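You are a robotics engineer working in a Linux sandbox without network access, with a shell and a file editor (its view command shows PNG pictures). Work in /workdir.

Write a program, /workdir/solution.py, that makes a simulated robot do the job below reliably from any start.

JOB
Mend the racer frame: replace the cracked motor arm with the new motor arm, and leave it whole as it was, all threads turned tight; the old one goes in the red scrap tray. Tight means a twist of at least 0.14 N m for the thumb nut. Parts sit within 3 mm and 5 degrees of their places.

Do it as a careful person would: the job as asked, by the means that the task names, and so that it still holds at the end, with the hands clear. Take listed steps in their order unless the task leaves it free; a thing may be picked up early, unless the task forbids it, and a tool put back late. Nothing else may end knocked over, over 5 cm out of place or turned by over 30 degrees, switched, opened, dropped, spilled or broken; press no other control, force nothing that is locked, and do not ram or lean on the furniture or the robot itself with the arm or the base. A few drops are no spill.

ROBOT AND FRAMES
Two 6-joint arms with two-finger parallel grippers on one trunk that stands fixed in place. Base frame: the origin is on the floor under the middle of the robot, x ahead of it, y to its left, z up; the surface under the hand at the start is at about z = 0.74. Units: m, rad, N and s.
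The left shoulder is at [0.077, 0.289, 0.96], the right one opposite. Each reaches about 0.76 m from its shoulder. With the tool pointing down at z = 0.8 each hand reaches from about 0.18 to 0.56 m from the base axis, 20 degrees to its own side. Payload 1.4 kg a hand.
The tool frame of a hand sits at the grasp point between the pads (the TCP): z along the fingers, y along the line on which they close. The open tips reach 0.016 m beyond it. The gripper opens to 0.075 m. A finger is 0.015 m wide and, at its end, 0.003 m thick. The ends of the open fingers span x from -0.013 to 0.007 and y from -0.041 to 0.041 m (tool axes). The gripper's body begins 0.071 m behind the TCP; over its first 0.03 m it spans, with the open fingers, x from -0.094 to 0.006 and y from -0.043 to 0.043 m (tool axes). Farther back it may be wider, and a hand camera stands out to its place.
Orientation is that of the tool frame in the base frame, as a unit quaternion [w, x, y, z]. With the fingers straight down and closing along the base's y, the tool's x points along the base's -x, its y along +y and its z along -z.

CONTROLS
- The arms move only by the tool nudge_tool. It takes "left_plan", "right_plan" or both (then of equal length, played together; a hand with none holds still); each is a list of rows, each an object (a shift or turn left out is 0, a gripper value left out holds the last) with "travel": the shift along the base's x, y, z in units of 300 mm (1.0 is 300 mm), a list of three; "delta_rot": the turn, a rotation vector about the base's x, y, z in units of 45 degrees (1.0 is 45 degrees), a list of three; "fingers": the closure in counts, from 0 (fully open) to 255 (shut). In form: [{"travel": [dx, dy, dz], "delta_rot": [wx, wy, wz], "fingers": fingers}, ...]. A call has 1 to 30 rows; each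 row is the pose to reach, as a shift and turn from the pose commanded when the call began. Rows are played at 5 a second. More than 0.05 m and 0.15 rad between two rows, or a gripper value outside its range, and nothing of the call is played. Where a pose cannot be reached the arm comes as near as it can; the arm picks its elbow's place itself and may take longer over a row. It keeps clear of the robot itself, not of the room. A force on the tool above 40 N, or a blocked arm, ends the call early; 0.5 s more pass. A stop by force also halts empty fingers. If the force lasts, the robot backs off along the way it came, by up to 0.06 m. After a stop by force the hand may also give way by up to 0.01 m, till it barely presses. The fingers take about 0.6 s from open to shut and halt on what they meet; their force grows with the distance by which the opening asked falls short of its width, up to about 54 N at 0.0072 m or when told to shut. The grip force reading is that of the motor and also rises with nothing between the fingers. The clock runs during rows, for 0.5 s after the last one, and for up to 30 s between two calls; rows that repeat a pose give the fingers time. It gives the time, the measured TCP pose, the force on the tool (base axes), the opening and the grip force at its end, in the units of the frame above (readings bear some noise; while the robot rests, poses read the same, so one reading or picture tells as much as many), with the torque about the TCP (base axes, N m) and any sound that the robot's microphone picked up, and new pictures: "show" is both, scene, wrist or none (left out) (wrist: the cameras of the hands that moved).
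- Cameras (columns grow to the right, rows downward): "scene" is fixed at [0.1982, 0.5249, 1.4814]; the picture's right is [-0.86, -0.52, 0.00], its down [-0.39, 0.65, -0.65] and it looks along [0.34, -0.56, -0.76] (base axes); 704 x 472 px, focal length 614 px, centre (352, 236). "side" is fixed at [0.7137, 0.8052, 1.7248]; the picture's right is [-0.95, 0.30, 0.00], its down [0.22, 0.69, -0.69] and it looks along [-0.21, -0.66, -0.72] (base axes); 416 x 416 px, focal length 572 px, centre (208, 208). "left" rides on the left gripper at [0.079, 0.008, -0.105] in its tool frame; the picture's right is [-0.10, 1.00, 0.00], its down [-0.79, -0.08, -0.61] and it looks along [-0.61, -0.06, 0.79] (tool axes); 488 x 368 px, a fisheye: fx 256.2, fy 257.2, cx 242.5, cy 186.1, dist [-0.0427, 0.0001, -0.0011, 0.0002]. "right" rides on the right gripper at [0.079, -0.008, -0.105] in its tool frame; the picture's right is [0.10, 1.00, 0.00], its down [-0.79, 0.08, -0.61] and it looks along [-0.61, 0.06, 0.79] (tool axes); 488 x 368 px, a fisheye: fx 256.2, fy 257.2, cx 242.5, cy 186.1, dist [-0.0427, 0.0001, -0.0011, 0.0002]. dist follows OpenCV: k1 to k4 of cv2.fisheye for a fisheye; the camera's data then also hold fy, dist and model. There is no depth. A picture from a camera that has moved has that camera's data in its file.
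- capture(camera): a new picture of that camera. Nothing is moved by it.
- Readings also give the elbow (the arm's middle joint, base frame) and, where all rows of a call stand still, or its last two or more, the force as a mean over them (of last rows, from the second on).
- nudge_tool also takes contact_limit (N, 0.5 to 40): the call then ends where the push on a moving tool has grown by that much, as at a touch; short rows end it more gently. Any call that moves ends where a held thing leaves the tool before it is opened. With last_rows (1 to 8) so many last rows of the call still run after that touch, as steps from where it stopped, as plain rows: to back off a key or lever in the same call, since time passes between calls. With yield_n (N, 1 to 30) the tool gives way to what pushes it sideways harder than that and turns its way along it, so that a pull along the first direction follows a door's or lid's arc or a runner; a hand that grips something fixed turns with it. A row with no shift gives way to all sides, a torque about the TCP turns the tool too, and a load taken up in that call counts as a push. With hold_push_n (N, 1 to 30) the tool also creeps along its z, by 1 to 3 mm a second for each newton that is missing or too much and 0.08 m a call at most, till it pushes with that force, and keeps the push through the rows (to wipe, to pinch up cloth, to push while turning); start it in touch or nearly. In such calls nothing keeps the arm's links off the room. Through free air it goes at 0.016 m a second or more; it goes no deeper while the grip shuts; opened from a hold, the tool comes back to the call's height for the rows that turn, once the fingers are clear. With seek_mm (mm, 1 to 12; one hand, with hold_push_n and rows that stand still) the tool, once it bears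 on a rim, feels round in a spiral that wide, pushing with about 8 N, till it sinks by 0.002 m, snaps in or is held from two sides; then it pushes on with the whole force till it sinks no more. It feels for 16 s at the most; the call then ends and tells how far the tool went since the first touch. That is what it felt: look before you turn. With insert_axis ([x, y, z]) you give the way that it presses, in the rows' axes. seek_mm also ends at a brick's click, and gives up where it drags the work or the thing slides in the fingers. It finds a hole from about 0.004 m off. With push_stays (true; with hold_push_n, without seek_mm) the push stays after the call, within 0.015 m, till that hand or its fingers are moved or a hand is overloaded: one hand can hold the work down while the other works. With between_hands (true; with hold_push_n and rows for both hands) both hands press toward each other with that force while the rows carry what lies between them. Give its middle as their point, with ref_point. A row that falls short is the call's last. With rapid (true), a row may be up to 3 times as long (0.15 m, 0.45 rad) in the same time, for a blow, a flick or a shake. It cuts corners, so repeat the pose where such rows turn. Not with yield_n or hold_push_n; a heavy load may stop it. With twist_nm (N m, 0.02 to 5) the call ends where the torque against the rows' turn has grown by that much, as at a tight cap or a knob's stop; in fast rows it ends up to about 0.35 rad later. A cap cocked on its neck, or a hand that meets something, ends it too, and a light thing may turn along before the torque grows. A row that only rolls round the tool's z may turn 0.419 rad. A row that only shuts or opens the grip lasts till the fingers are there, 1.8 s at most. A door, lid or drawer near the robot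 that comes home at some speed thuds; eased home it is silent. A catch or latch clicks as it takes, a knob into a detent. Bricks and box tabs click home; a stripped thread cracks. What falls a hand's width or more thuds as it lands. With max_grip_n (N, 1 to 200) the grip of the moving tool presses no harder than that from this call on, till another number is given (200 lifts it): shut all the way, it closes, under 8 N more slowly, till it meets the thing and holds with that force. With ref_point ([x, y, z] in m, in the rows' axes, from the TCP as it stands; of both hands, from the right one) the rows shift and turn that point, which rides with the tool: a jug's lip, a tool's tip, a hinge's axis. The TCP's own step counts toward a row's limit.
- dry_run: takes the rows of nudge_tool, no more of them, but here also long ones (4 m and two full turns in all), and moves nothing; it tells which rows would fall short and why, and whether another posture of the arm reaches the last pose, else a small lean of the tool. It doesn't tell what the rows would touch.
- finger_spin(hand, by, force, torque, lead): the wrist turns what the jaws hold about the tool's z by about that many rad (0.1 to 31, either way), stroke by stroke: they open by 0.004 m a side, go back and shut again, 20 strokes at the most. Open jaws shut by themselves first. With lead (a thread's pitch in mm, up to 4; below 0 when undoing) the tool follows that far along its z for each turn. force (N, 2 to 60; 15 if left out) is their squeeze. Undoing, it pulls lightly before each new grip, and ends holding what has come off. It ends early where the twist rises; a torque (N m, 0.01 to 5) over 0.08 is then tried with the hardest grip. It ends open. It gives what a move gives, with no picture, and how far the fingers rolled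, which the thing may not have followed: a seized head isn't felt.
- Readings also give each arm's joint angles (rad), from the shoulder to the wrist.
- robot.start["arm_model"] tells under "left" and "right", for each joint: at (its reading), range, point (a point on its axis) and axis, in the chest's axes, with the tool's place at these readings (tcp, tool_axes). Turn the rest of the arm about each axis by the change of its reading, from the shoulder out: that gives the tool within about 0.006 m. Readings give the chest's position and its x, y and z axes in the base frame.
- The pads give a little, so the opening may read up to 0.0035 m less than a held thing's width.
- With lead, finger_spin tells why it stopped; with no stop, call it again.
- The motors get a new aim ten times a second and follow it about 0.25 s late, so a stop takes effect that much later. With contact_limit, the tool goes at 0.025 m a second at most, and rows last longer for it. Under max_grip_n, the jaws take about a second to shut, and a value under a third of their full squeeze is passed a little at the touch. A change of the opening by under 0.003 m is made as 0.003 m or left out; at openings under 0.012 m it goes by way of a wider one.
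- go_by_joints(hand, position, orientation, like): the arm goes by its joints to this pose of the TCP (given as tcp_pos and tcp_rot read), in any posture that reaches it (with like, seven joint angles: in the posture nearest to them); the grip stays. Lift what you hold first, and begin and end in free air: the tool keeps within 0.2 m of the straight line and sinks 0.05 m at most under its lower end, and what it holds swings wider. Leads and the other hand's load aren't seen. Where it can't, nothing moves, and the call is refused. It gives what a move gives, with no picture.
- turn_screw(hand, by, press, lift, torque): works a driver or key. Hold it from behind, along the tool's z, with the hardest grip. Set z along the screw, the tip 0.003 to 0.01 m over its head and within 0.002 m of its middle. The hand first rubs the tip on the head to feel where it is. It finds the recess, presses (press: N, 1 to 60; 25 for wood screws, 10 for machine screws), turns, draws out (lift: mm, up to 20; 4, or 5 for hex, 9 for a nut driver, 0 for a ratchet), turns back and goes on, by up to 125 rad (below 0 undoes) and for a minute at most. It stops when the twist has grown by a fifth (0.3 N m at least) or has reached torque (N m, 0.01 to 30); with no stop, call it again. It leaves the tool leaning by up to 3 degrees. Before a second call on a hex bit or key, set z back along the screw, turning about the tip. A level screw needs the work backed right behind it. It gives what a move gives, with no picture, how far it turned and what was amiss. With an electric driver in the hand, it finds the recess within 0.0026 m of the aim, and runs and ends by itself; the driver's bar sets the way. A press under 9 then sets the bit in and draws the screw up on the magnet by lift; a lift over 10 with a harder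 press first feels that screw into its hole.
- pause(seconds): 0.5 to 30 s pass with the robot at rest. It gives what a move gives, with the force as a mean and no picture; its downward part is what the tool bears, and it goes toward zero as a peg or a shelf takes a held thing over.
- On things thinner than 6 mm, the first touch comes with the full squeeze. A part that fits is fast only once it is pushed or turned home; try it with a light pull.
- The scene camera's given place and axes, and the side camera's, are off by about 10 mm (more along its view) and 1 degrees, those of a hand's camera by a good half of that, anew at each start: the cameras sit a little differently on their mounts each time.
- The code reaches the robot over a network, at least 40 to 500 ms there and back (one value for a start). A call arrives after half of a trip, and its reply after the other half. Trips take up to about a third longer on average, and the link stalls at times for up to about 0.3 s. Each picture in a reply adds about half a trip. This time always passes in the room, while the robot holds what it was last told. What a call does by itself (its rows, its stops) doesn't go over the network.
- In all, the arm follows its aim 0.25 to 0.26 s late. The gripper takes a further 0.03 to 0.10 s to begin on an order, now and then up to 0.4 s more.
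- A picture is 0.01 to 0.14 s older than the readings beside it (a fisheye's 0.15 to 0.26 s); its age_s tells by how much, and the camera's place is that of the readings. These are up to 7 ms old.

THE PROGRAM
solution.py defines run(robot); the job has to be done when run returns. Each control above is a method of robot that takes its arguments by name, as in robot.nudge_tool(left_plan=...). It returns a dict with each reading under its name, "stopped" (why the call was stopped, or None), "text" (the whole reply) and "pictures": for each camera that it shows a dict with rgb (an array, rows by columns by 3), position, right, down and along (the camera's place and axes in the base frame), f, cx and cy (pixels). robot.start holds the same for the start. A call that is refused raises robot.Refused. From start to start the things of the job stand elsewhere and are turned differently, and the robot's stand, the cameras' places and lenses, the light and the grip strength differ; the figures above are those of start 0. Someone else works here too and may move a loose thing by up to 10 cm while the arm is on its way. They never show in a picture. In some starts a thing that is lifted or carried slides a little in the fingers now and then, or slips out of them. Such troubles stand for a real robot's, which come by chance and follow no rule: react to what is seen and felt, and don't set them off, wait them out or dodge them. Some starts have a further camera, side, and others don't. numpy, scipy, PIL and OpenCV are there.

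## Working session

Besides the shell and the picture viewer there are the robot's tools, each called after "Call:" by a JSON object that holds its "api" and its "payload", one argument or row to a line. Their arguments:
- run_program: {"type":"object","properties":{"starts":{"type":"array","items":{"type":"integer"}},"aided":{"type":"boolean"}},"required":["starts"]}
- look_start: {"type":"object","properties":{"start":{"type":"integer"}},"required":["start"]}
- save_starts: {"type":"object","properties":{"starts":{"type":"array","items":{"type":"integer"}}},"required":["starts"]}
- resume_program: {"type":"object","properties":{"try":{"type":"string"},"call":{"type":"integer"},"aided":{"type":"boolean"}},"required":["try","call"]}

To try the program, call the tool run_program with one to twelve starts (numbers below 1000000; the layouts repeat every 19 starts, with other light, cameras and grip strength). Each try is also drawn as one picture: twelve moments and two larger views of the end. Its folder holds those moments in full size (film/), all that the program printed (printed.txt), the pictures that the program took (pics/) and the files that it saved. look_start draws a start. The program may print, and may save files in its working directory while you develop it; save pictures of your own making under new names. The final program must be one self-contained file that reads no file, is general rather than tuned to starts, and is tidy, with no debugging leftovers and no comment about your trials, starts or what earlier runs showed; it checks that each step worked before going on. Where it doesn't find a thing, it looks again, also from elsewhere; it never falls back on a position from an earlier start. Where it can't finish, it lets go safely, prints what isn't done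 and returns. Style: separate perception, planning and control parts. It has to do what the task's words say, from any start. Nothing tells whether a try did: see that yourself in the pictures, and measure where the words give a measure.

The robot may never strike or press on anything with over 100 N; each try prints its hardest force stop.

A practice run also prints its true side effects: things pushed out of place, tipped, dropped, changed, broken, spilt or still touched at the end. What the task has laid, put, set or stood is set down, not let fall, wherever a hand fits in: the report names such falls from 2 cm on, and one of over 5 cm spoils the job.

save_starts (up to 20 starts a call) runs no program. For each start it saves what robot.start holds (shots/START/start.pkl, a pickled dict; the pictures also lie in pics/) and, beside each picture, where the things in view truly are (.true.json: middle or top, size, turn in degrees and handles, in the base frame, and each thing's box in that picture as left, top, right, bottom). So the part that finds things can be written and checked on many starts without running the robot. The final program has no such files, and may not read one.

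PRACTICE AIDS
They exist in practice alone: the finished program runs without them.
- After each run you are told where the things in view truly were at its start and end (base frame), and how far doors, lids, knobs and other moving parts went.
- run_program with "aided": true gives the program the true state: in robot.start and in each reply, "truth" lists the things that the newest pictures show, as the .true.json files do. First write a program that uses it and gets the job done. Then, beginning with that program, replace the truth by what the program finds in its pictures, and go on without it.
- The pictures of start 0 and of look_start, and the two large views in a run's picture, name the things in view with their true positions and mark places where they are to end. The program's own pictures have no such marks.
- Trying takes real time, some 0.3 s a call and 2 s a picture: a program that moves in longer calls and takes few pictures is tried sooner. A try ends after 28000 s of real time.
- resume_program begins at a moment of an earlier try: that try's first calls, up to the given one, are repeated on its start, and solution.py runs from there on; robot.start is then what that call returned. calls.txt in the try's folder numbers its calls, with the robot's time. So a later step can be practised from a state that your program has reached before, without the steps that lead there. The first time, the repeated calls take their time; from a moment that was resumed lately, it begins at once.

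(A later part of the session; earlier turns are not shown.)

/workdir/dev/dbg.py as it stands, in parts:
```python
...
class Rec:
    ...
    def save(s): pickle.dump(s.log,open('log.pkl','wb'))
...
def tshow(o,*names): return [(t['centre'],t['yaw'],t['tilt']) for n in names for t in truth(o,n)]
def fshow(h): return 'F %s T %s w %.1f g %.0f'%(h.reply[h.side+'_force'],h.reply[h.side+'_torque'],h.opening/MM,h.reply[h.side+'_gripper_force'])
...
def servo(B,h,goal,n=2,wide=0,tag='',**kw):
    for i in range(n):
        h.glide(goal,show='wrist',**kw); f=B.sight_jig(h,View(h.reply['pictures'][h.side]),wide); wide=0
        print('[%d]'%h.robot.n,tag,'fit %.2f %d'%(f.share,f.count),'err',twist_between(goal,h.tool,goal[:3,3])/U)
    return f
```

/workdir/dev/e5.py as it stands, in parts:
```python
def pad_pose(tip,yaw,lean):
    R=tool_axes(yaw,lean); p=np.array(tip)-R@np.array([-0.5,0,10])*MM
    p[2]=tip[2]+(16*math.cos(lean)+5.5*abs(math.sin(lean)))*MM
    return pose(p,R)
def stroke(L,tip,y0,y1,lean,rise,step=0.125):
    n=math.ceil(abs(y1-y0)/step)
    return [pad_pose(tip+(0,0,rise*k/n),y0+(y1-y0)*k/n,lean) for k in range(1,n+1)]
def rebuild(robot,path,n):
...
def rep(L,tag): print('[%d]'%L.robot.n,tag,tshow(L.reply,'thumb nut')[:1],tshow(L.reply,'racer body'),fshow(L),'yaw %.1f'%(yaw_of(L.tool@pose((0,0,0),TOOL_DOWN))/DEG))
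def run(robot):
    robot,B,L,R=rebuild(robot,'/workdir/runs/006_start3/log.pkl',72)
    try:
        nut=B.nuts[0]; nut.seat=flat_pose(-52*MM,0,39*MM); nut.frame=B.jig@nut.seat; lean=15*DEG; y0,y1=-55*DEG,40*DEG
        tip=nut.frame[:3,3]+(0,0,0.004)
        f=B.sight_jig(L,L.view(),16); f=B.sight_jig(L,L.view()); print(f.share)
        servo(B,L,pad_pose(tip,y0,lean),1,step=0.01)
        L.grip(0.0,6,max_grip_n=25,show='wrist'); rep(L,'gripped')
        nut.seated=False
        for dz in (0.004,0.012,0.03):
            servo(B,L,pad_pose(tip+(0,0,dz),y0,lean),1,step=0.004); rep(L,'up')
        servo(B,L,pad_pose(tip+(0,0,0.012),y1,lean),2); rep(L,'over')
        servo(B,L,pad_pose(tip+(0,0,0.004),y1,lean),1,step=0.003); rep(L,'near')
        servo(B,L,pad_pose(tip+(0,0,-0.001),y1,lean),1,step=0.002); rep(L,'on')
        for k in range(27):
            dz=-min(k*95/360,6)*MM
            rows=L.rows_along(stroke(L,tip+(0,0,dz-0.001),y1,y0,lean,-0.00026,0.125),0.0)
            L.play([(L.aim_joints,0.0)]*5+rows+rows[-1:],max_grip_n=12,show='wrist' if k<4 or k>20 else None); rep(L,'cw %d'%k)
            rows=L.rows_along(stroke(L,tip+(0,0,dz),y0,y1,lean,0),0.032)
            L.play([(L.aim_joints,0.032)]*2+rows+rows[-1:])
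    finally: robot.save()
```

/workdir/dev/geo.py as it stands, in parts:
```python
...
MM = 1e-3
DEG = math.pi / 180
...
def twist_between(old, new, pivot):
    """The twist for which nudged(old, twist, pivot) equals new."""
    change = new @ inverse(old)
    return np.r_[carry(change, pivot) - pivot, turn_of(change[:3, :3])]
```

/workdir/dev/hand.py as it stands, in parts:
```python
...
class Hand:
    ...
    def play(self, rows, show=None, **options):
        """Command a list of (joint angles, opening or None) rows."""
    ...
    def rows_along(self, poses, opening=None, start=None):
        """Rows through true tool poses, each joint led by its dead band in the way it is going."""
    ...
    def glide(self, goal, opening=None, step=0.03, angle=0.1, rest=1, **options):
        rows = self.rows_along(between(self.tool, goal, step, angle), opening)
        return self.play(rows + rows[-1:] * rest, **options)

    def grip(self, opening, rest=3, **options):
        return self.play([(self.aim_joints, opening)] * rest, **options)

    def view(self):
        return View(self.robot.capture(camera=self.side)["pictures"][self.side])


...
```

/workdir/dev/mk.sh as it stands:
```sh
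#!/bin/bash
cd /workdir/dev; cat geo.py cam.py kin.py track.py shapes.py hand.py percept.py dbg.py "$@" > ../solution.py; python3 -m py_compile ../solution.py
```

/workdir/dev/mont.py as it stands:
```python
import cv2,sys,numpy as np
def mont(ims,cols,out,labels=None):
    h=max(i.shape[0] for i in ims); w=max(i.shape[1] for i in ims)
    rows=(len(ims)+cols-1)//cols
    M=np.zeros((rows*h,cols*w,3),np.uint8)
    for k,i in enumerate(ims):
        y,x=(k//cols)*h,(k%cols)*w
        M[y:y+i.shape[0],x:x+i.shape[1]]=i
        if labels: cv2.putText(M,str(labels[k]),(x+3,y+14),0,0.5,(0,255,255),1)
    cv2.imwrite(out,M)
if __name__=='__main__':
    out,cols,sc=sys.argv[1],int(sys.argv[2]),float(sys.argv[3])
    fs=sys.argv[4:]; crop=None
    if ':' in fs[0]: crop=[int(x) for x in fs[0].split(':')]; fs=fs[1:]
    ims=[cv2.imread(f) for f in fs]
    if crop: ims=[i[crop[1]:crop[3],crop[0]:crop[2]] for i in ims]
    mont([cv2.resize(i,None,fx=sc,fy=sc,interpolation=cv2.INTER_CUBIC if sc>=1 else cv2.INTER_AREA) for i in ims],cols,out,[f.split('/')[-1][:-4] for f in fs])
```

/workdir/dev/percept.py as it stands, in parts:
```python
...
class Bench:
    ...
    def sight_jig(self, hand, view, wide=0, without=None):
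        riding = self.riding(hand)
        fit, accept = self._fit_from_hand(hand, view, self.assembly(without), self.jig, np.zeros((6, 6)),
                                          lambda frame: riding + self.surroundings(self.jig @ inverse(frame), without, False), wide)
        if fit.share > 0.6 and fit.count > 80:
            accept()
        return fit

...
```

Call:
{"api": "resume_program", "payload": {
  "try": "006_start3",
  "call": 72,
  "aided": true
}}

```text
start 3: the program ran to its end; ended at 679 s after 65 calls; force stops 0; side effects: none; picture: runs/008_start3/film.png
truly, at the start (base frame, m): motor arm middle [0.529, 0.101, 0.78], turned -45.0 degrees; motor arm middle [0.529, 0.199, 0.78], turned 45.0 degrees; motor arm middle [0.431, 0.199, 0.78], turned 135.0 degrees; motor arm middle [0.515, 0.344, 0.757], turned -107.0 degrees; clamp plate middle [0.48, 0.15, 0.779], turned -90.0 degrees; thumb nut middle [0.428, 0.15, 0.781], turned -90.0 degrees; thumb nut middle [0.532, 0.15, 0.781], turned -90.0 degrees; cracked motor arm middle [0.431, 0.101, 0.78], turned -135.0 degrees; red scrap tray top [0.47, -0.1, 0.744], turned -90.0 degrees; receiver box middle [0.265, 0.17, 0.755], turned -96.0 degrees; racer body middle [0.48, 0.15, 0.763], turned -90.0 degrees; scrap tray middle [0.47, -0.1, 0.754], turned -90.0 degrees
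truly, at the end (base frame, m): motor arm middle [0.529, 0.1, 0.78], turned -46.0 degrees; motor arm middle [0.529, 0.199, 0.78], turned 45.0 degrees; motor arm middle [0.432, 0.199, 0.78], turned 135.0 degrees; motor arm middle [0.515, 0.344, 0.757], turned -107.0 degrees; clamp plate middle [0.481, 0.15, 0.779], turned -90.0 degrees; thumb nut middle [0.428, 0.15, 0.781], turned -42.0 degrees; thumb nut middle [0.532, 0.149, 0.781], turned -91.0 degrees; cracked motor arm middle [0.43, 0.102, 0.78], turned -136.0 degrees; red scrap tray top [0.47, -0.1, 0.744], turned -90.0 degrees; racer body middle [0.48, 0.15, 0.763], turned -91.0 degrees; receiver box middle [0.265, 0.17, 0.755], turned -96.0 degrees; scrap tray middle [0.47, -0.1, 0.754], turned -90.0 degrees; leaflet middle [0.773, 0.231, 0.873], turned -78.0 degrees
-0.05, 0.0] w 20.8 g 11 yaw -55.2
[104] cw 10 [([0.428, 0.15, 0.784], 80.0, 0)] [([0.48, 0.149, 0.763], -90.0, 0)] F [-2.7, -0.2, 0.6] T [-0.02, -0.06, 0.02] w 20.8 g 11 yaw -55.1
[106] cw 11 [([0.428, 0.15, 0.784], -11.0, 0)] [([0.48, 0.15, 0.763], -90.0, 0)] F [-3.9, 0.1, 1.4] T [-0.01, -0.16, 0.06] w 20.8 g 11 yaw -55.1
[108] cw 12 [([0.428, 0.15, 0.784], -101.0, 0)] [([0.48, 0.15, 0.763], -90.0, 0)] F [-1.6, 0.3, -0.6] T [0.06, -0.07, 0.03] w 20.8 g 11 yaw -55.1
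[110] cw 13 [([0.429, 0.15, 0.783], 169.0, 0)] [([0.48, 0.149, 0.763], -90.0, 0)] F [-3.8, 0.4, 0.6] T [0.04, -0.08, 0.08] w 20.8 g 11 yaw -55.0
[112] cw 14 [([0.428, 0.15, 0.783], 79.0, 0)] [([0.48, 0.149, 0.763], -90.0, 0)] F [-1.6, 0.2, 0.0] T [0.04, -0.09, 0.01] w 20.8 g 10 yaw -55.1
[114] cw 15 [([0.428, 0.15, 0.783], -11.0, 0)] [([0.48, 0.149, 0.763], -90.0, 0)] F [-2.5, 0.9, 1.7] T [0.0, -0.02, 0.0] w 20.8 g 10 yaw -55.0
[116] cw 16 [([0.428, 0.149, 0.783], -100.0, 0)] [([0.48, 0.149, 0.763], -90.0, 0)] F [-2.1, 0.3, 0.2] T [0.03, -0.08, 0.01] w 20.8 g 11 yaw -55.0
[118] cw 17 [([0.428, 0.149, 0.782], 169.0, 0)] [([0.48, 0.149, 0.763], -90.0, 0)] F [-2.1, 0.3, 0.5] T [0.0, -0.07, 0.01] w 20.8 g 11 yaw -55.3
[120] cw 18 [([0.428, 0.15, 0.782], 79.0, 0)] [([0.48, 0.15, 0.763], -90.0, 0)] F [-2.7, -0.5, 0.2] T [0.0, -0.08, 0.02] w 20.8 g 11 yaw -55.1
[122] cw 19 [([0.428, 0.149, 0.782], -11.0, 0)] [([0.48, 0.149, 0.763], -90.0, 0)] F [-2.0, 1.3, -0.3] T [-0.04, -0.08, 0.01] w 20.8 g 10 yaw -55.1
[124] cw 20 [([0.428, 0.15, 0.782], -101.0, 0)] [([0.48, 0.15, 0.763], -90.0, 0)] F [-2.9, -0.2, 0.0] T [0.02, -0.07, 0.01] w 20.8 g 11 yaw -55.2
[126] cw 21 [([0.428, 0.149, 0.781], 168.0, 0)] [([0.48, 0.15, 0.763], -89.0, 0)] F [-1.9, 0.1, 0.2] T [-0.02, -0.1, 0.02] w 20.8 g 12 yaw -55.0
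[128] cw 22 [([0.428, 0.149, 0.781], 79.0, 0)] [([0.48, 0.15, 0.763], -89.0, 0)] F [-2.0, 0.4, 1.7] T [0.05, -0.04, 0.02] w 20.8 g 11 yaw -55.1
[130] cw 23 [([0.428, 0.151, 0.781], -9.0, 0)] [([0.48, 0.15, 0.763], -91.0, 0)] F [-2.5, 1.4, 0.3] T [0.05, -0.06, 0.09] w 20.8 g 11 yaw -54.7
[132] cw 24 [([0.428, 0.151, 0.781], -25.0, 0)] [([0.48, 0.15, 0.763], -91.0, 0)] F [-1.9, -0.4, 0.0] T [0.0, -0.06, 0.06] w 21.3 g 10 yaw -54.7
[134] cw 25 [([0.428, 0.151, 0.781], -29.0, 0)] [([0.48, 0.15, 0.763], -91.0, 0)] F [-2.4, 0.5, 0.8] T [0.03, -0.07, 0.07] w 21.3 g 11 yaw -54.6
[136] cw 26 [([0.428, 0.151, 0.781], -42.0, 0)] [([0.48, 0.15, 0.763], -91.0, 0)] F [-1.3, 0.5, 1.2] T [-0.04, -0.04, 0.01] w 21.1 g 9 yaw -54.8
```

```bash
cd /workdir/runs/008_start3; head -32 printed.txt | cut -c1-220; ls pics | grep png | tr '\n' ' '; head -3 calls.txt; tail -3 calls.txt
```

```text
calib 0.925531914893617
calib 0.92
0.7413793103448276
[75]  fit 0.79 528 err [ 0.23  1.77 -2.72  0.1   0.18  0.52]
[76] gripped [([0.429, 0.15, 0.787], -93.0, 0)] [([0.48, 0.15, 0.763], -90.0, 0)] F [1.5, -0.6, 0.3] T [-0.01, 0.01, -0.01] w 20.8 g 22 yaw -54.6
[77]  fit 0.78 484 err [-2.23  1.56 -2.65  0.11  0.34  0.35]
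[77] up [([0.426, 0.15, 0.791], -93.0, 0)] [([0.48, 0.15, 0.763], -90.0, 0)] F [0.0, -0.4, -1.2] T [0.0, 0.0, 0.01] w 20.8 g 22 yaw -54.6
[78]  fit 0.80 595 err [-1.39  1.56 -2.72  0.13  0.33  0.08]
[78] up [([0.427, 0.15, 0.799], -93.0, 0)] [([0.48, 0.15, 0.763], -90.0, 0)] F [-0.5, 0.2, -0.6] T [-0.03, -0.01, 0.01] w 20.8 g 22 yaw -54.9
[79]  fit 0.84 677 err [-1.4   1.58 -2.34  0.33  0.56  0.05]
[79] up [([0.427, 0.15, 0.817], -93.0, 1)] [([0.48, 0.15, 0.763], -90.0, 0)] F [2.0, -0.8, -0.4] T [0.02, 0.01, -0.02] w 20.8 g 22 yaw -54.9
[80]  fit 0.66 407 err [-1.11 -2.45  0.49 -0.04  0.18 -0.04]
[81]  fit 0.68 425 err [-1.47 -2.26 -0.82  0.08  0.14 -0.24]
[81] over [([0.428, 0.147, 0.8], 1.0, 1)] [([0.48, 0.15, 0.763], -90.0, 0)] F [1.2, -0.6, -0.5] T [0.0, -0.02, 0.02] w 20.8 g 22 yaw 39.7
[82]  fit 0.66 396 err [ 0.15  0.13 -0.58  0.05  0.02  0.02]
[82] near [([0.43, 0.15, 0.793], 1.0, 1)] [([0.48, 0.15, 0.763], -90.0, 0)] F [-0.8, 1.0, 0.0] T [0.01, 0.0, 0.01] w 20.8 g 22 yaw 40.0
[83]  fit 0.65 379 err [-1.58  0.6  -0.99  0.15  0.23  0.13]
[83] on [([0.428, 0.15, 0.787], 1.0, 0)] [([0.48, 0.15, 0.763], -90.0, 0)] F [-0.6, -0.1, -1.2] T [0.0, -0.08, 0.01] w 20.8 g 22 yaw 40.1
[84] cw 0 [([0.428, 0.151, 0.787], -95.0, 0)] [([0.48, 0.15, 0.763], -90.0, 0)] F [-2.8, -0.1, -0.1] T [0.03, -0.11, 0.01] w 21.1 g 13 yaw -55.3
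[86] cw 1 [([0.428, 0.149, 0.786], 170.0, 0)] [([0.48, 0.15, 0.763], -90.0, 0)] F [-1.9, 0.1, 0.8] T [0.02, -0.11, 0.0] w 20.8 g 16 yaw -55.0
[88] cw 2 [([0.428, 0.149, 0.786], 79.0, 0)] [([0.48, 0.15, 0.763], -90.0, 0)] F [-1.8, 0.4, 0.5] T [0.04, -0.1, 0.02] w 20.8 g 12 yaw -55.1
[90] cw 3 [([0.428, 0.15, 0.786], -11.0, 0)] [([0.48, 0.15, 0.763], -90.0, 0)] F [-1.3, 1.0, 0.2] T [0.03, -0.06, 0.04] w 20.8 g 10 yaw -54.7
[92] cw 4 [([0.428, 0.149, 0.786], -101.0, 0)] [([0.48, 0.149, 0.763], -90.0, 0)] F [-2.8, 0.6, -0.4] T [0.01, -0.03, 0.07] w 20.8 g 11 yaw -55.1
[94] cw 5 [([0.428, 0.15, 0.785], 169.0, 0)] [([0.48, 0.15, 0.763], -90.0, 0)] F [-1.0, 0.2, -0.3] T [-0.01, -0.05, 0.05] w 20.8 g 11 yaw -55.0
[96] cw 6 [([0.429, 0.149, 0.785], 79.0, 0)] [([0.481, 0.149, 0.763], -90.0, 0)] F [-1.6, 0.3, 1.1] T [0.04, -0.05, 0.05] w 20.8 g 11 yaw -55.0
[98] cw 7 [([0.429, 0.149, 0.785], -11.0, 0)] [([0.481, 0.149, 0.763], -90.0, 0)] F [-1.5, -0.2, 1.1] T [0.01, -0.06, 0.05] w 20.8 g 15 yaw -55.0
[100] cw 8 [([0.428, 0.15, 0.785], -101.0, 0)] [([0.48, 0.15, 0.763], -90.0, 0)] F [-1.8, -0.1, 0.1] T [0.01, -0.14, 0.08] w 20.8 g 11 yaw -55.0
[102] cw 9 [([0.428, 0.15, 0.784], 169.0, 0)] [([0.48, 0.149, 0.763], -90.0, 0)] F [-1.4, -0.4, 2.0] T [-0.02, -0.05, 0.0] w 20.8 g 11 yaw -55.2
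[104] cw 10 [([0.428, 0.15, 0.784], 80.0, 0)] [([0.48, 0.149, 0.763], -90.0, 0)] F [-2.7, -0.2, 0.6] T [-0.02, -0.06, 0.02] w 20.8 g 11 yaw -55.1
[106] cw 11 [([0.428, 0.15, 0.784], -11.0, 0)] [([0.48, 0.15, 0.763], -90.0, 0)] F [-3.9, 0.1, 1.4] T [-0.01, -0.16, 0.06] w 20.8 g 11 yaw -55.1
[108] cw 12 [([0.428, 0.15, 0.784], -101.0, 0)] [([0.48, 0.15, 0.763], -90.0, 0)] F [-1.6, 0.3, -0.6] T [0.06, -0.07, 0.03] w 20.8 g 11 yaw -55.1
[110] cw 13 [([0.429, 0.15, 0.783], 169.0, 0)] [([0.48, 0.149, 0.763], -90.0, 0)] F [-3.8, 0.4, 0.6] T [0.04, -0.08, 0.08] w 20.8 g 11 yaw -55.0
102_left.png 103_left.png 104_left.png 105_left.png 106_left.png 107_left.png 108_left.png 109_left.png 111_left.png 112_left.png 113_left.png 114_left.png 115_left.png 118_left.png 120_left.png 122_left.png 165_left.png 167_left.png 169_left.png 171_left.png 174_left.png 176_left.png 1 3.9 s nudge_tool
2 6.8 s nudge_tool
3 9.3 s nudge_tool
135 668.7 s nudge_tool
136 674.3 s nudge_tool
137 679.0 s nudge_tool
```

```bash
cd /workdir/runs/008_start3; python3 ../../dev/mont.py /workdir/v/m.png 2 3 130:130:360:340 pics/106_left.png pics/108_left.png pics/109_left.png pics/112_left.png
```

```text
(no output)
```

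View /workdir/v/m.png

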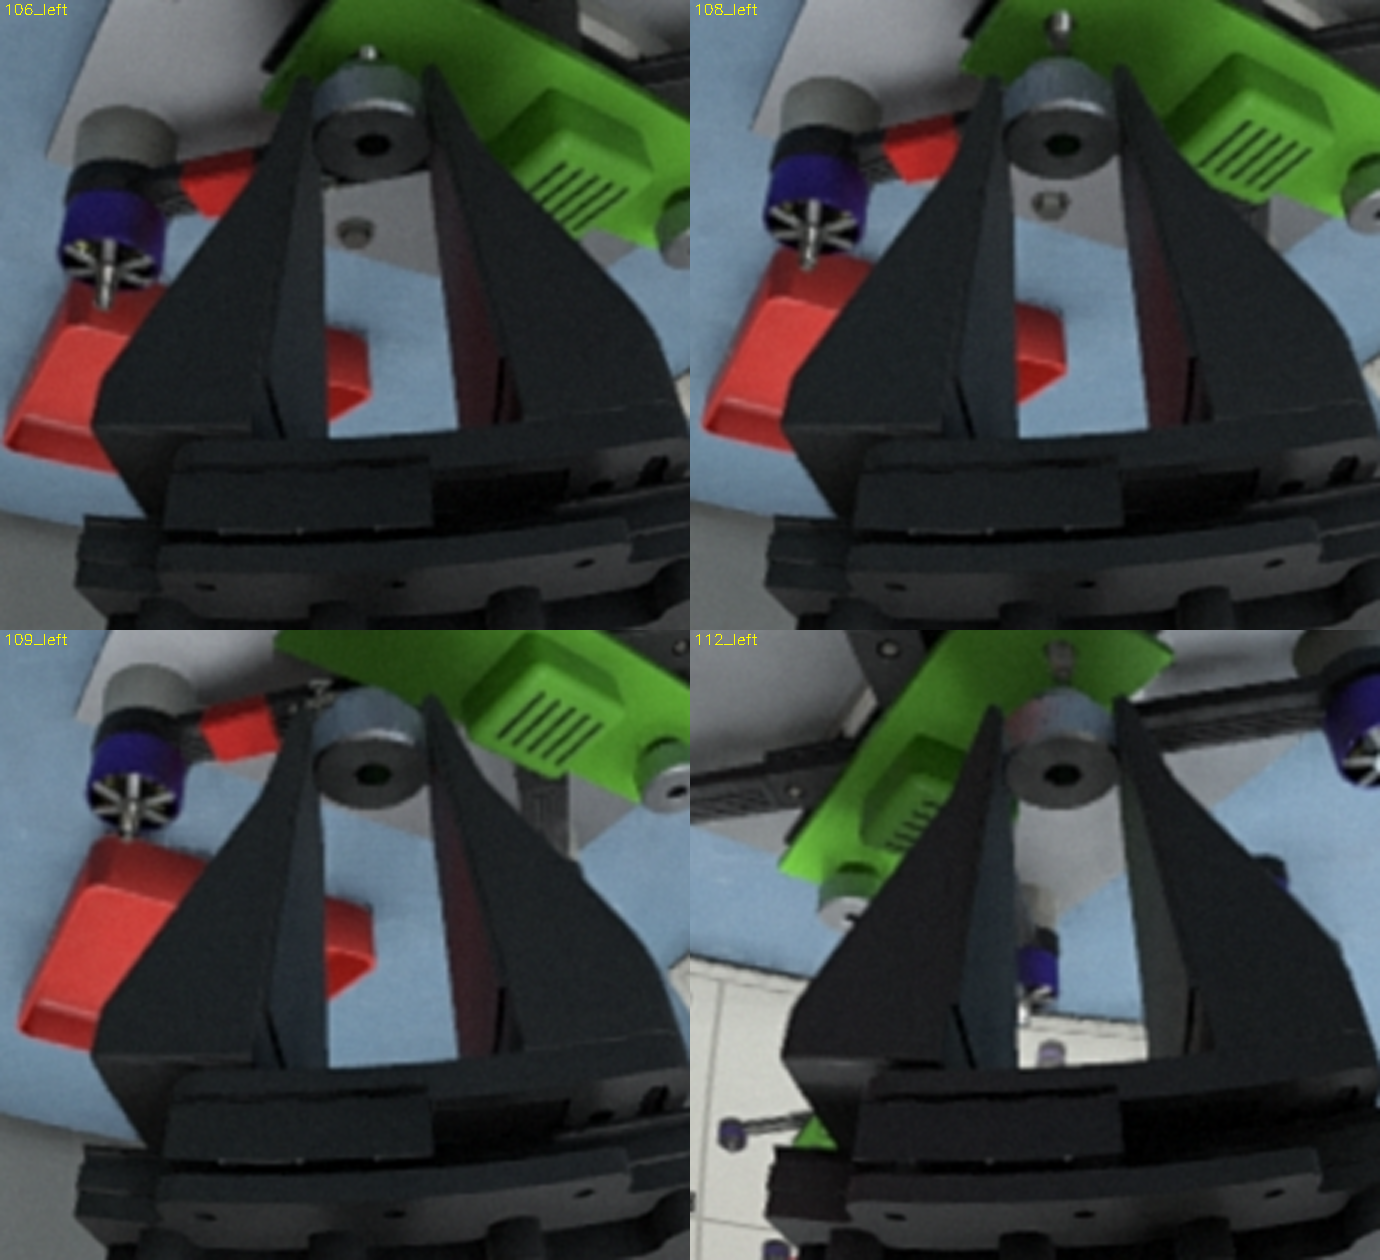

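```bash
cd /workdir/dev; python3 - <<'E'
s=open('e5.py').read()
s=s[:s.index('def run(robot):')]
open('x1.py','w').write(s)
E
cat > e6.py <<'E'
def run(robot):
    robot,B,L,R=rebuild(robot,'/workdir/runs/008_start3/log.pkl',137)
    try:
        nut=B.nuts[0]; nut.frame=B.jig@nut.seat; lean=15*DEG; y0,y1=-55*DEG,40*DEG
        tip=nut.frame[:3,3]+(0,0,0.004)
        f=B.sight_jig(L,L.view(),16); f=B.sight_jig(L,L.view()); print(f.share)
        for k in range(4):
            servo(B,L,pad_pose(tip,y1,lean),1,step=0.01,opening=0.032)
            L.grip(0.0,8,max_grip_n=(25,200,200,200)[k]); rep(L,'gripped')
            for y in np.arange(y1,y0,-6*DEG)[1:]:
                rows=L.rows_along([pad_pose(tip,y,lean)],0.0)
                L.play(rows*4)
                print(k,'%.0f'%(y/DEG),tshow(L.reply,'thumb nut')[0][1],tshow(L.reply,'racer body')[0][1],fshow(L),((L.aim_joints-L.joints)*1e3).round(0))
            L.grip(0.032,4); rep(L,'open')
    finally: robot.save()
E
./mk.sh x1.py e6.py
```

```text
(no output)
```

Call:
{"api": "resume_program", "payload": {
  "try": "008_start3",
  "call": 137,
  "aided": true
}}

```text
start 3: the program ran to its end; ended at 823 s after 74 calls; force stops 0; side effects: none; picture: runs/009_start3/film.png
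truly, at the start (base frame, m): motor arm middle [0.529, 0.101, 0.78], turned -45.0 degrees; motor arm middle [0.529, 0.199, 0.78], turned 45.0 degrees; motor arm middle [0.431, 0.199, 0.78], turned 135.0 degrees; motor arm middle [0.515, 0.344, 0.757], turned -107.0 degrees; clamp plate middle [0.48, 0.15, 0.779], turned -90.0 degrees; thumb nut middle [0.428, 0.15, 0.781], turned -90.0 degrees; thumb nut middle [0.532, 0.15, 0.781], turned -90.0 degrees; cracked motor arm middle [0.431, 0.101, 0.78], turned -135.0 degrees; red scrap tray top [0.47, -0.1, 0.744], turned -90.0 degrees; receiver box middle [0.265, 0.17, 0.755], turned -96.0 degrees; racer body middle [0.48, 0.15, 0.763], turned -90.0 degrees; scrap tray middle [0.47, -0.1, 0.754], turned -90.0 degrees
truly, at the end (base frame, m): motor arm middle [0.529, 0.1, 0.78], turned -46.0 degrees; motor arm middle [0.529, 0.198, 0.78], turned 44.0 degrees; motor arm middle [0.432, 0.199, 0.78], turned 134.0 degrees; motor arm middle [0.515, 0.344, 0.757], turned -107.0 degrees; clamp plate middle [0.48, 0.149, 0.779], turned -91.0 degrees; thumb nut middle [0.428, 0.151, 0.781], turned -112.0 degrees; thumb nut middle [0.532, 0.149, 0.781], turned -91.0 degrees; cracked motor arm middle [0.43, 0.102, 0.78], turned -136.0 degrees; red scrap tray top [0.47, -0.1, 0.744], turned -90.0 degrees; racer body middle [0.48, 0.15, 0.763], turned -91.0 degrees; receiver box middle [0.265, 0.17, 0.755], turned -96.0 degrees; scrap tray middle [0.47, -0.1, 0.754], turned -90.0 degrees; leaflet middle [0.773, 0.231, 0.873], turned -78.0 degrees
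57 [ -5.  -5.   8.   1. -10. -27.]
2 -32 -105.0 -91.0 F [-2.0, -0.1, 1.5] T [-0.02, -0.14, 0.29] w 20.3 g 56 [ -3.  12.  -8.  13. -12. -37.]
2 -38 -106.0 -91.0 F [1.6, -2.6, 0.4] T [0.09, 0.07, 0.43] w 20.3 g 57 [ -4. -14.   2.  19. -14. -61.]
2 -44 -106.0 -91.0 F [-1.2, -0.6, 0.8] T [0.04, -0.07, 0.37] w 20.8 g 57 [ -4.  15. -14.  24. -13. -57.]
2 -50 -107.0 -91.0 F [-1.2, -0.9, 0.9] T [0.04, -0.03, 0.29] w 20.8 g 57 [ -6.  15. -15.  24.  -9. -47.]
[193] open [([0.428, 0.151, 0.781], -107.0, 0)] [([0.48, 0.15, 0.763], -91.0, 0)] F [-2.0, 0.7, 1.2] T [-0.01, -0.04, 0.06] w 31.7 g 0 yaw -49.7
[194]  fit 0.76 504 err [-0.13  0.55 -0.5   0.05  0.13  0.45]
[195] gripped [([0.428, 0.151, 0.781], -107.0, 0)] [([0.48, 0.15, 0.763], -91.0, 0)] F [-1.8, 0.8, -0.5] T [0.0, -0.05, 0.04] w 20.8 g 57 yaw 40.4
3 34 -107.0 -91.0 F [2.1, -1.1, 0.8] T [0.12, 0.16, 0.1] w 20.5 g 58 [  2. -12.   5.  -5.  -9. -22.]
3 28 -107.0 -91.0 F [2.9, -1.2, 0.1] T [0.02, 0.07, 0.22] w 20.3 g 57 [  0. -18.  15. -17. -16. -33.]
3 22 -107.0 -91.0 F [2.1, -1.9, -0.2] T [0.16, 0.06, 0.43] w 20.3 g 57 [ -0. -15.  11. -12. -15. -50.]
3 16 -108.0 -91.0 F [2.3, -1.1, -1.4] T [0.09, 0.06, 0.42] w 20.5 g 57 [  3. -12.   5.  -4. -21. -58.]
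3 10 -108.0 -91.0 F [2.3, -0.1, 0.0] T [0.1, 0.06, 0.29] w 20.8 g 57 [ -3.  -8.   9.  -7. -18. -46.]
3 4 -109.0 -91.0 F [2.9, -0.1, -1.2] T [0.04, 0.06, 0.2] w 20.5 g 57 [  0. -16.  11.  -7. -15. -33.]
3 -2 -109.0 -91.0 F [1.9, -1.4, 0.4] T [0.08, 0.09, 0.17] w 20.3 g 57 [ -3. -17.  11.  -6. -14. -30.]
3 -8 -109.0 -91.0 F [1.7, 0.0, -0.2] T [0.07, 0.04, 0.37] w 20.3 g 57 [ -1. -12.   2.   3. -19. -51.]
3 -14 -110.0 -91.0 F [-1.2, -0.1, 0.0] T [0.05, -0.06, 0.42] w 20.5 g 58 [ -4.  13. -13.  20. -17. -56.]
3 -20 -110.0 -91.0 F [-0.7, -1.1, -2.4] T [0.04, -0.03, 0.36] w 20.8 g 57 [ -2. -14. -11.  20. -14. -48.]
3 -26 -110.0 -91.0 F [-2.1, 0.5, 0.2] T [0.0, -0.03, 0.21] w 20.5 g 57 [ -5.  11. -14.  19. -13. -36.]
3 -32 -110.0 -91.0 F [-1.4, 0.3, -1.5] T [0.0, 0.01, 0.18] w 20.3 g 57 [ -3.  -1. -13.  19.  -9. -27.]
3 -38 -110.0 -91.0 F [-2.0, -0.3, 0.2] T [0.05, -0.12, 0.36] w 20.3 g 57 [ -3.   8. -12.  20. -12. -43.]
3 -44 -111.0 -91.0 F [-1.9, -0.5, -0.6] T [0.05, -0.09, 0.46] w 20.5 g 57 [ -3.   5. -14.  25. -12. -59.]
3 -50 -112.0 -91.0 F [-1.5, -0.9, 1.0] T [0.05, -0.05, 0.38] w 20.8 g 57 [ -1.  14. -14.  22.  -9. -52.]
[211] open [([0.428, 0.151, 0.781], -112.0, 0)] [([0.48, 0.15, 0.763], -91.0, 0)] F [-1.0, -0.2, 0.3] T [-0.01, 0.0, 0.06] w 31.7 g 0 yaw -49.8
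```

```bash
cd /workdir/runs/009_start3; cat printed.txt | cut -c1-170
```

```text
calib 0.925531914893617
calib 0.92
0.7224806201550388
[140]  fit 0.75 484 err [ 0.18 -2.1  -2.16 -0.12 -0.21 -0.2 ]
[141] gripped [([0.428, 0.149, 0.781], -41.0, 0)] [([0.48, 0.15, 0.763], -90.0, 0)] F [0.8, -0.9, -0.4] T [0.05, -0.02, -0.04] w 20.8 g 22 yaw 39.7
0 34 -43.0 -91.0 F [1.8, -1.5, -0.1] T [0.06, 0.05, 0.05] w 20.8 g 21 [ -4. -19.   6.  -5.  -7. -19.]
0 28 -49.0 -91.0 F [2.0, -1.0, 0.5] T [0.02, 0.07, 0.07] w 20.8 g 22 [  0. -17.   3.   0.  -9. -20.]
0 22 -53.0 -91.0 F [0.7, -1.6, -1.5] T [0.09, 0.05, 0.12] w 20.5 g 21 [ -4. -21.   7.  -9. -11. -22.]
0 16 -58.0 -91.0 F [1.4, -1.3, 0.0] T [0.04, 0.06, 0.14] w 20.5 g 21 [ -1. -22.  14. -11. -12. -24.]
0 10 -63.0 -91.0 F [1.8, -1.2, 0.1] T [0.11, 0.05, 0.14] w 20.5 g 21 [ -4. -18.   4.   2. -11. -25.]
0 4 -67.0 -91.0 F [0.6, -0.9, -3.0] T [-0.01, 0.06, 0.21] w 20.5 g 22 [ -1. -20.  -5.  -6. -13. -31.]
0 -2 -71.0 -91.0 F [2.5, -1.2, 0.8] T [0.03, 0.02, 0.15] w 20.8 g 22 [ -5. -21.  10.  -2. -13. -34.]
0 -8 -71.0 -91.0 F [1.6, -1.3, -0.6] T [-0.02, 0.03, 0.08] w 21.1 g 24 [ -3. -17.   5.  12. -10. -28.]
0 -14 -71.0 -91.0 F [0.1, -1.3, -1.0] T [0.03, 0.0, 0.11] w 21.1 g 23 [ -5. -19. -13.  15.  -8. -22.]
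0 -20 -71.0 -91.0 F [0.4, -0.8, -1.9] T [0.01, 0.01, 0.1] w 20.8 g 22 [ -4. -19. -11.  11.  -8. -20.]
0 -26 -71.0 -91.0 F [0.9, -1.3, -0.6] T [0.1, -0.02, 0.13] w 20.8 g 22 [ -5. -17. -15.  20.  -9. -26.]
0 -32 -72.0 -91.0 F [0.4, -0.9, -1.2] T [0.01, -0.03, 0.19] w 20.8 g 22 [ -5. -15. -11.  19. -11. -32.]
0 -38 -72.0 -91.0 F [-0.5, -1.0, -0.1] T [0.05, -0.05, 0.16] w 20.8 g 23 [ -5. -17. -15.  22.  -7. -26.]
0 -44 -72.0 -91.0 F [-0.9, -0.5, 0.1] T [0.04, -0.09, 0.11] w 21.1 g 24 [ -3.   2. -17.  23.  -5. -16.]
0 -50 -72.0 -91.0 F [-1.9, -0.3, -0.7] T [0.01, -0.06, 0.12] w 20.8 g 22 [ -3.   5. -17.  22.  -5. -15.]
[157] open [([0.428, 0.151, 0.781], -72.0, 0)] [([0.48, 0.15, 0.763], -91.0, 0)] F [-1.6, 0.5, 0.6] T [0.01, -0.03, 0.04] w 31.7 g 0 yaw -50.2
[158]  fit 0.75 500 err [ 0.45  1.25 -0.83 -0.13  0.23  0.29]
[159] gripped [([0.428, 0.151, 0.781], -72.0, 0)] [([0.48, 0.15, 0.763], -91.0, 0)] F [-1.3, 0.1, 0.2] T [-0.01, -0.02, 0.0] w 20.5 g 57 yaw 40.5
1 34 -73.0 -91.0 F [2.5, -0.7, 0.6] T [0.07, 0.18, 0.16] w 20.3 g 57 [  6. -17.  11. -11. -10. -25.]
1 28 -76.0 -91.0 F [1.1, -1.6, -1.0] T [-0.01, 0.01, 0.2] w 20.3 g 57 [  0. -17.  11. -11. -12. -36.]
1 22 -81.0 -91.0 F [0.9, -0.9, 0.3] T [-0.01, 0.02, 0.27] w 20.3 g 57 [ -0. -17.  11. -11. -14. -43.]
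1 16 -86.0 -91.0 F [1.6, -1.8, 0.3] T [0.14, 0.04, 0.38] w 20.3 g 57 [  1. -18.  11. -10. -13. -47.]
1 10 -91.0 -91.0 F [2.0, -1.3, -0.3] T [0.05, 0.05, 0.39] w 20.3 g 57 [  3. -15.   7.  -5. -16. -50.]
1 4 -95.0 -91.0 F [1.0, -2.5, -0.5] T [0.07, -0.04, 0.38] w 20.3 g 57 [ -3. -17.  11.  -8. -19. -60.]
1 -2 -98.0 -91.0 F [2.0, -2.3, -0.6] T [0.05, 0.07, 0.41] w 20.5 g 57 [ -0. -14.   5.   1. -20. -58.]
1 -8 -99.0 -91.0 F [0.1, -1.3, -2.3] T [0.03, 0.06, 0.35] w 20.8 g 57 [ -4.  -6. -12.  16. -16. -51.]
1 -14 -99.0 -91.0 F [2.4, -1.4, -0.9] T [0.05, 0.06, 0.25] w 20.8 g 57 [ -1. -19.  12.  -8. -13. -37.]
1 -20 -99.0 -91.0 F [1.5, -1.9, -0.1] T [0.07, 0.07, 0.15] w 20.3 g 57 [ -6. -13.   4.  12. -12. -31.]
1 -26 -100.0 -91.0 F [-1.2, -0.6, -0.6] T [0.06, -0.03, 0.29] w 20.3 g 58 [ -4.  12. -15.  22. -13. -41.]
1 -32 -100.0 -91.0 F [-1.4, -1.2, -2.3] T [0.07, 0.0, 0.44] w 20.3 g 57 [ -1.  -3. -16.  24. -11. -54.]
1 -38 -101.0 -91.0 F [-1.3, -0.9, -1.0] T [0.04, -0.09, 0.37] w 20.8 g 57 [ -1.   5.  -8.  15. -12. -55.]
1 -44 -101.0 -91.0 F [-0.6, -1.0, -1.9] T [0.01, 0.0, 0.3] w 20.8 g 57 [ -5. -14. -12.  21.  -9. -46.]
1 -50 -101.0 -91.0 F [-2.7, -0.1, -0.3] T [0.02, -0.11, 0.21] w 20.5 g 57 [ -2.  10.  -8.  12.  -8. -29.]
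[175] open [([0.428, 0.151, 0.781], -101.0, 0)] [([0.48, 0.15, 0.763], -91.0, 0)] F [-0.9, 1.5, 0.0] T [0.0, -0.01, 0.0] w 32.5 g 0 yaw -49.8
[176]  fit 0.78 529 err [1.04 0.77 0.3  0.04 0.14 0.  ]
[177] gripped [([0.428, 0.15, 0.781], -101.0, 0)] [([0.48, 0.15, 0.763], -90.0, 0)] F [-1.0, 0.5, -0.1] T [-0.01, -0.02, 0.01] w 20.3 g 57 yaw 40.2
2 34 -101.0 -91.0 F [3.2, 0.2, 0.7] T [0.05, 0.08, 0.2] w 20.3 g 57 [  6. -16.  15. -16. -12. -27.]
2 28 -102.0 -91.0 F [1.4, -1.5, -0.4] T [0.06, 0.04, 0.35] w 20.3 g 57 [  3. -14.  12. -15. -16. -50.]
2 22 -103.0 -91.0 F [2.5, -1.9, -0.2] T [0.06, -0.01, 0.38] w 20.5 g 57 [  4. -17.  18. -21. -17. -54.]
2 16 -103.0 -91.0 F [1.7, -1.2, -0.2] T [0.14, 0.05, 0.28] w 20.8 g 57 [  1. -15.  13. -12. -16. -42.]
2 10 -103.0 -91.0 F [1.8, -2.8, -0.3] T [0.12, 0.11, 0.22] w 20.5 g 57 [ -2. -14.   9.  -4. -16. -37.]
2 4 -103.0 -91.0 F [2.4, 0.0, -0.5] T [0.02, 0.07, 0.16] w 20.3 g 57 [  2. -15.  13.  -5. -12. -25.]
2 -2 -104.0 -91.0 F [1.2, -2.6, 0.1] T [0.05, 0.03, 0.37] w 20.3 g 57 [ -3. -12.   5.   3. -19. -49.]
2 -8 -104.0 -91.0 F [-0.5, -0.8, 0.2] T [0.0, -0.07, 0.45] w 20.5 g 58 [ -1.   9. -11.  17. -20. -54.]
2 -14 -105.0 -91.0 F [1.2, -1.5, 0.0] T [0.08, -0.01, 0.38] w 20.8 g 57 [ -4. -11.  12.  -4. -16. -49.]
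2 -20 -105.0 -91.0 F [2.0, -1.2, 0.6] T [0.04, 0.01, 0.27] w 20.8 g 57 [ -1.  -5.  12.  -4. -11. -39.]
2 -26 -105.0 -91.0 F [1.2, -1.2, 1.6] T [0.07, 0.05, 0.15] w 20.3 g 57 [ -5.  -5.   8.   1. -10. -27.]
2 -32 -105.0 -91.0 F [-2.0, -0.1, 1.5] T [-0.02, -0.14, 0.29] w 20.3 g 56 [ -3.  12.  -8.  13. -12. -37.]
2 -38 -106.0 -91.0 F [1.6, -2.6, 0.4] T [0.09, 0.07, 0.43] w 20.3 g 57 [ -4. -14.   2.  19. -14. -61.]
2 -44 -106.0 -91.0 F [-1.2, -0.6, 0.8] T [0.04, -0.07, 0.37] w 20.8 g 57 [ -4.  15. -14.  24. -13. -57.]
2 -50 -107.0 -91.0 F [-1.2, -0.9, 0.9] T [0.04, -0.03, 0.29] w 20.8 g 57 [ -6.  15. -15.  24.  -9. -47.]
[193] open [([0.428, 0.151, 0.781], -107.0, 0)] [([0.48, 0.15, 0.763], -91.0, 0)] F [-2.0, 0.7, 1.2] T [-0.01, -0.04, 0.06] w 31.7 g 0 yaw -49.7
[194]  fit 0.76 504 err [-0.13  0.55 -0.5   0.05  0.13  0.45]
[195] gripped [([0.428, 0.151, 0.781], -107.0, 0)] [([0.48, 0.15, 0.763], -91.0, 0)] F [-1.8, 0.8, -0.5] T [0.0, -0.05, 0.04] w 20.8 g 57 yaw 40.4
3 34 -107.0 -91.0 F [2.1, -1.1, 0.8] T [0.12, 0.16, 0.1] w 20.5 g 58 [  2. -12.   5.  -5.  -9. -22.]
3 28 -107.0 -91.0 F [2.9, -1.2, 0.1] T [0.02, 0.07, 0.22] w 20.3 g 57 [  0. -18.  15. -17. -16. -33.]
3 22 -107.0 -91.0 F [2.1, -1.9, -0.2] T [0.16, 0.06, 0.43] w 20.3 g 57 [ -0. -15.  11. -12. -15. -50.]
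3 16 -108.0 -91.0 F [2.3, -1.1, -1.4] T [0.09, 0.06, 0.42] w 20.5 g 57 [  3. -12.   5.  -4. -21. -58.]
3 10 -108.0 -91.0 F [2.3, -0.1, 0.0] T [0.1, 0.06, 0.29] w 20.8 g 57 [ -3.  -8.   9.  -7. -18. -46.]
3 4 -109.0 -91.0 F [2.9, -0.1, -1.2] T [0.04, 0.06, 0.2] w 20.5 g 57 [  0. -16.  11.  -7. -15. -33.]
3 -2 -109.0 -91.0 F [1.9, -1.4, 0.4] T [0.08, 0.09, 0.17] w 20.3 g 57 [ -3. -17.  11.  -6. -14. -30.]
3 -8 -109.0 -91.0 F [1.7, 0.0, -0.2] T [0.07, 0.04, 0.37] w 20.3 g 57 [ -1. -12.   2.   3. -19. -51.]
3 -14 -110.0 -91.0 F [-1.2, -0.1, 0.0] T [0.05, -0.06, 0.42] w 20.5 g 58 [ -4.  13. -13.  20. -17. -56.]
3 -20 -110.0 -91.0 F [-0.7, -1.1, -2.4] T [0.04, -0.03, 0.36] w 20.8 g 57 [ -2. -14. -11.  20. -14. -48.]
3 -26 -110.0 -91.0 F [-2.1, 0.5, 0.2] T [0.0, -0.03, 0.21] w 20.5 g 57 [ -5.  11. -14.  19. -13. -36.]
3 -32 -110.0 -91.0 F [-1.4, 0.3, -1.5] T [0.0, 0.01, 0.18] w 20.3 g 57 [ -3.  -1. -13.  19.  -9. -27.]
3 -38 -110.0 -91.0 F [-2.0, -0.3, 0.2] T [0.05, -0.12, 0.36] w 20.3 g 57 [ -3.   8. -12.  20. -12. -43.]
3 -44 -111.0 -91.0 F [-1.9, -0.5, -0.6] T [0.05, -0.09, 0.46] w 20.5 g 57 [ -3.   5. -14.  25. -12. -59.]
3 -50 -112.0 -91.0 F [-1.5, -0.9, 1.0] T [0.05, -0.05, 0.38] w 20.8 g 57 [ -1.  14. -14.  22.  -9. -52.]
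[211] open [([0.428, 0.151, 0.781], -112.0, 0)] [([0.48, 0.15, 0.763], -91.0, 0)] F [-1.0, -0.2, 0.3] T [-0.01, 0.0, 0.06] w 31.7 g 0 yaw -49.8
```

```bash
cd /workdir/dev; cat > e7.py <<'E'
def at(x,y,z): return np.array([x,y,0.74+z*MM])
def run(robot):
    robot,B,L,R=rebuild(robot,'/workdir/runs/008_start3/log.pkl',79)
    try:
        B.nuts[0].seated=False; lean=15*DEG; y0=-55*DEG
        f=B.sight_jig(L,L.view(),16); f=B.sight_jig(L,L.view()); print(f.share)
        def go(p,**kw): L.glide(p,show='wrist',**kw); print('[%d]'%robot.n,twist_between(p,L.tool,p[:3,3])/U,fshow(L))
        go(pad_pose(at(0.428,0.15,85),y0,lean)); go(pad_pose(at(0.34,0.30,85),y0,lean))
        go(pad_pose(at(0.34,0.30,20),y0,lean)); go(pad_pose(at(0.34,0.30,5),y0,lean),step=0.004); print(tshow(L.reply,'thumb nut'))
        L.grip(0.034,4,show='wrist'); go(pad_pose(at(0.34,0.30,30),y0,lean)); go(pad_pose(at(0.34,0.30,85),y0,lean)); print(tshow(L.reply,'thumb nut'))
        nut=B.nuts[1]; nut.frame=B.jig@nut.seat; tip=nut.frame[:3,3]+(0,0,0.004); y0,y1=-90*DEG,45*DEG
        servo(B,L,pad_pose(tip+(0,0,0.05),y0,lean),1,10); servo(B,L,pad_pose(tip+(0,0,0.02),y0,lean),1); servo(B,L,pad_pose(tip,y0,lean),1,step=0.01)
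        nut.seated=False
        for k in range(18):
            dz=min(k*130/360,6)*MM
            rows=L.rows_along(stroke(L,tip+(0,0,dz-0.001),y0,y1,lean,0.0003,0.14),0.0)
            L.play([(L.aim_joints,0.0)]*4+rows+rows[-1:],max_grip_n=40); print(k,tshow(L.reply,'thumb nut'),fshow(L))
            if k==17: break
            rows=L.rows_along(stroke(L,tip+(0,0,dz),y1,y0,lean,0,0.14),0.032)
            L.play([(L.aim_joints,0.032)]*2+rows+rows[-1:])
        go(pad_pose(tip+(0,0,0.02),y1,lean),step=0.004); go(pad_pose(tip+(0,0,0.05),y1,lean));  go(pad_pose(tip+(0,0,0.05),0,lean))
        go(pad_pose(at(0.38,0.33,85),0,lean)); go(pad_pose(at(0.38,0.33,20),0,lean)); go(pad_pose(at(0.38,0.33,5),0,lean),step=0.004); print(tshow(L.reply,'thumb nut'))
        L.grip(0.034,4,show='wrist'); go(pad_pose(at(0.38,0.33,30),0,lean)); go(pad_pose(at(0.38,0.33,85),0,lean)); print(tshow(L.reply,'thumb nut'))
        lean=10*DEG
        servo(B,L,pad_pose(at(0.48,0.15,90),0,lean),1,10,opening=0.05); servo(B,L,pad_pose(at(0.48,0.15,55),0,lean),1); servo(B,L,pad_pose(at(0.48,0.15,36),0,lean),1,step=0.006)
        L.grip(0.0,7,max_grip_n=30,show='wrist'); print(fshow(L),tshow(L.reply,'clamp plate'))
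        for z in (40,46,56,90): go(pad_pose(at(0.48,0.15,z),0,lean),step=0.004 if z<60 else 0.02); print(tshow(L.reply,'clamp plate','racer body'))
        go(pad_pose(at(0.38,0.42,90),0,lean)); go(pad_pose(at(0.38,0.42,25),0,lean)); go(pad_pose(at(0.38,0.42,8),0,lean),step=0.004); print(tshow(L.reply,'clamp plate'))
        L.grip(0.05,4,show='wrist'); go(pad_pose(at(0.38,0.42,40),0,lean));  go(pad_pose(at(0.38,0.42,90),0,lean)); print(tshow(L.reply,'clamp plate'))
        for x,y,z,yaw,ln in [(0.49,0.34,70,0,0),(0.51,0.33,45,-107,0),(0.48,0.15,90,0,0),(0.50,0.15,62,0,0),(0.50,0.16,62,45,0),(0.48,0.13,62,-45,0),(0.47,0.12,62,-90,0),(0.445,0.115,62,-135,0),(0.445,0.115,40,-135,0),(0.445,0.115,90,-135,0)]:
            go(pad_pose(at(x,y,z),yaw*DEG,ln*DEG),opening=0.075 if z!=40 else 0.04)
    finally: robot.save()
E
./mk.sh x1.py e7.py
```

```text
(no output)
```

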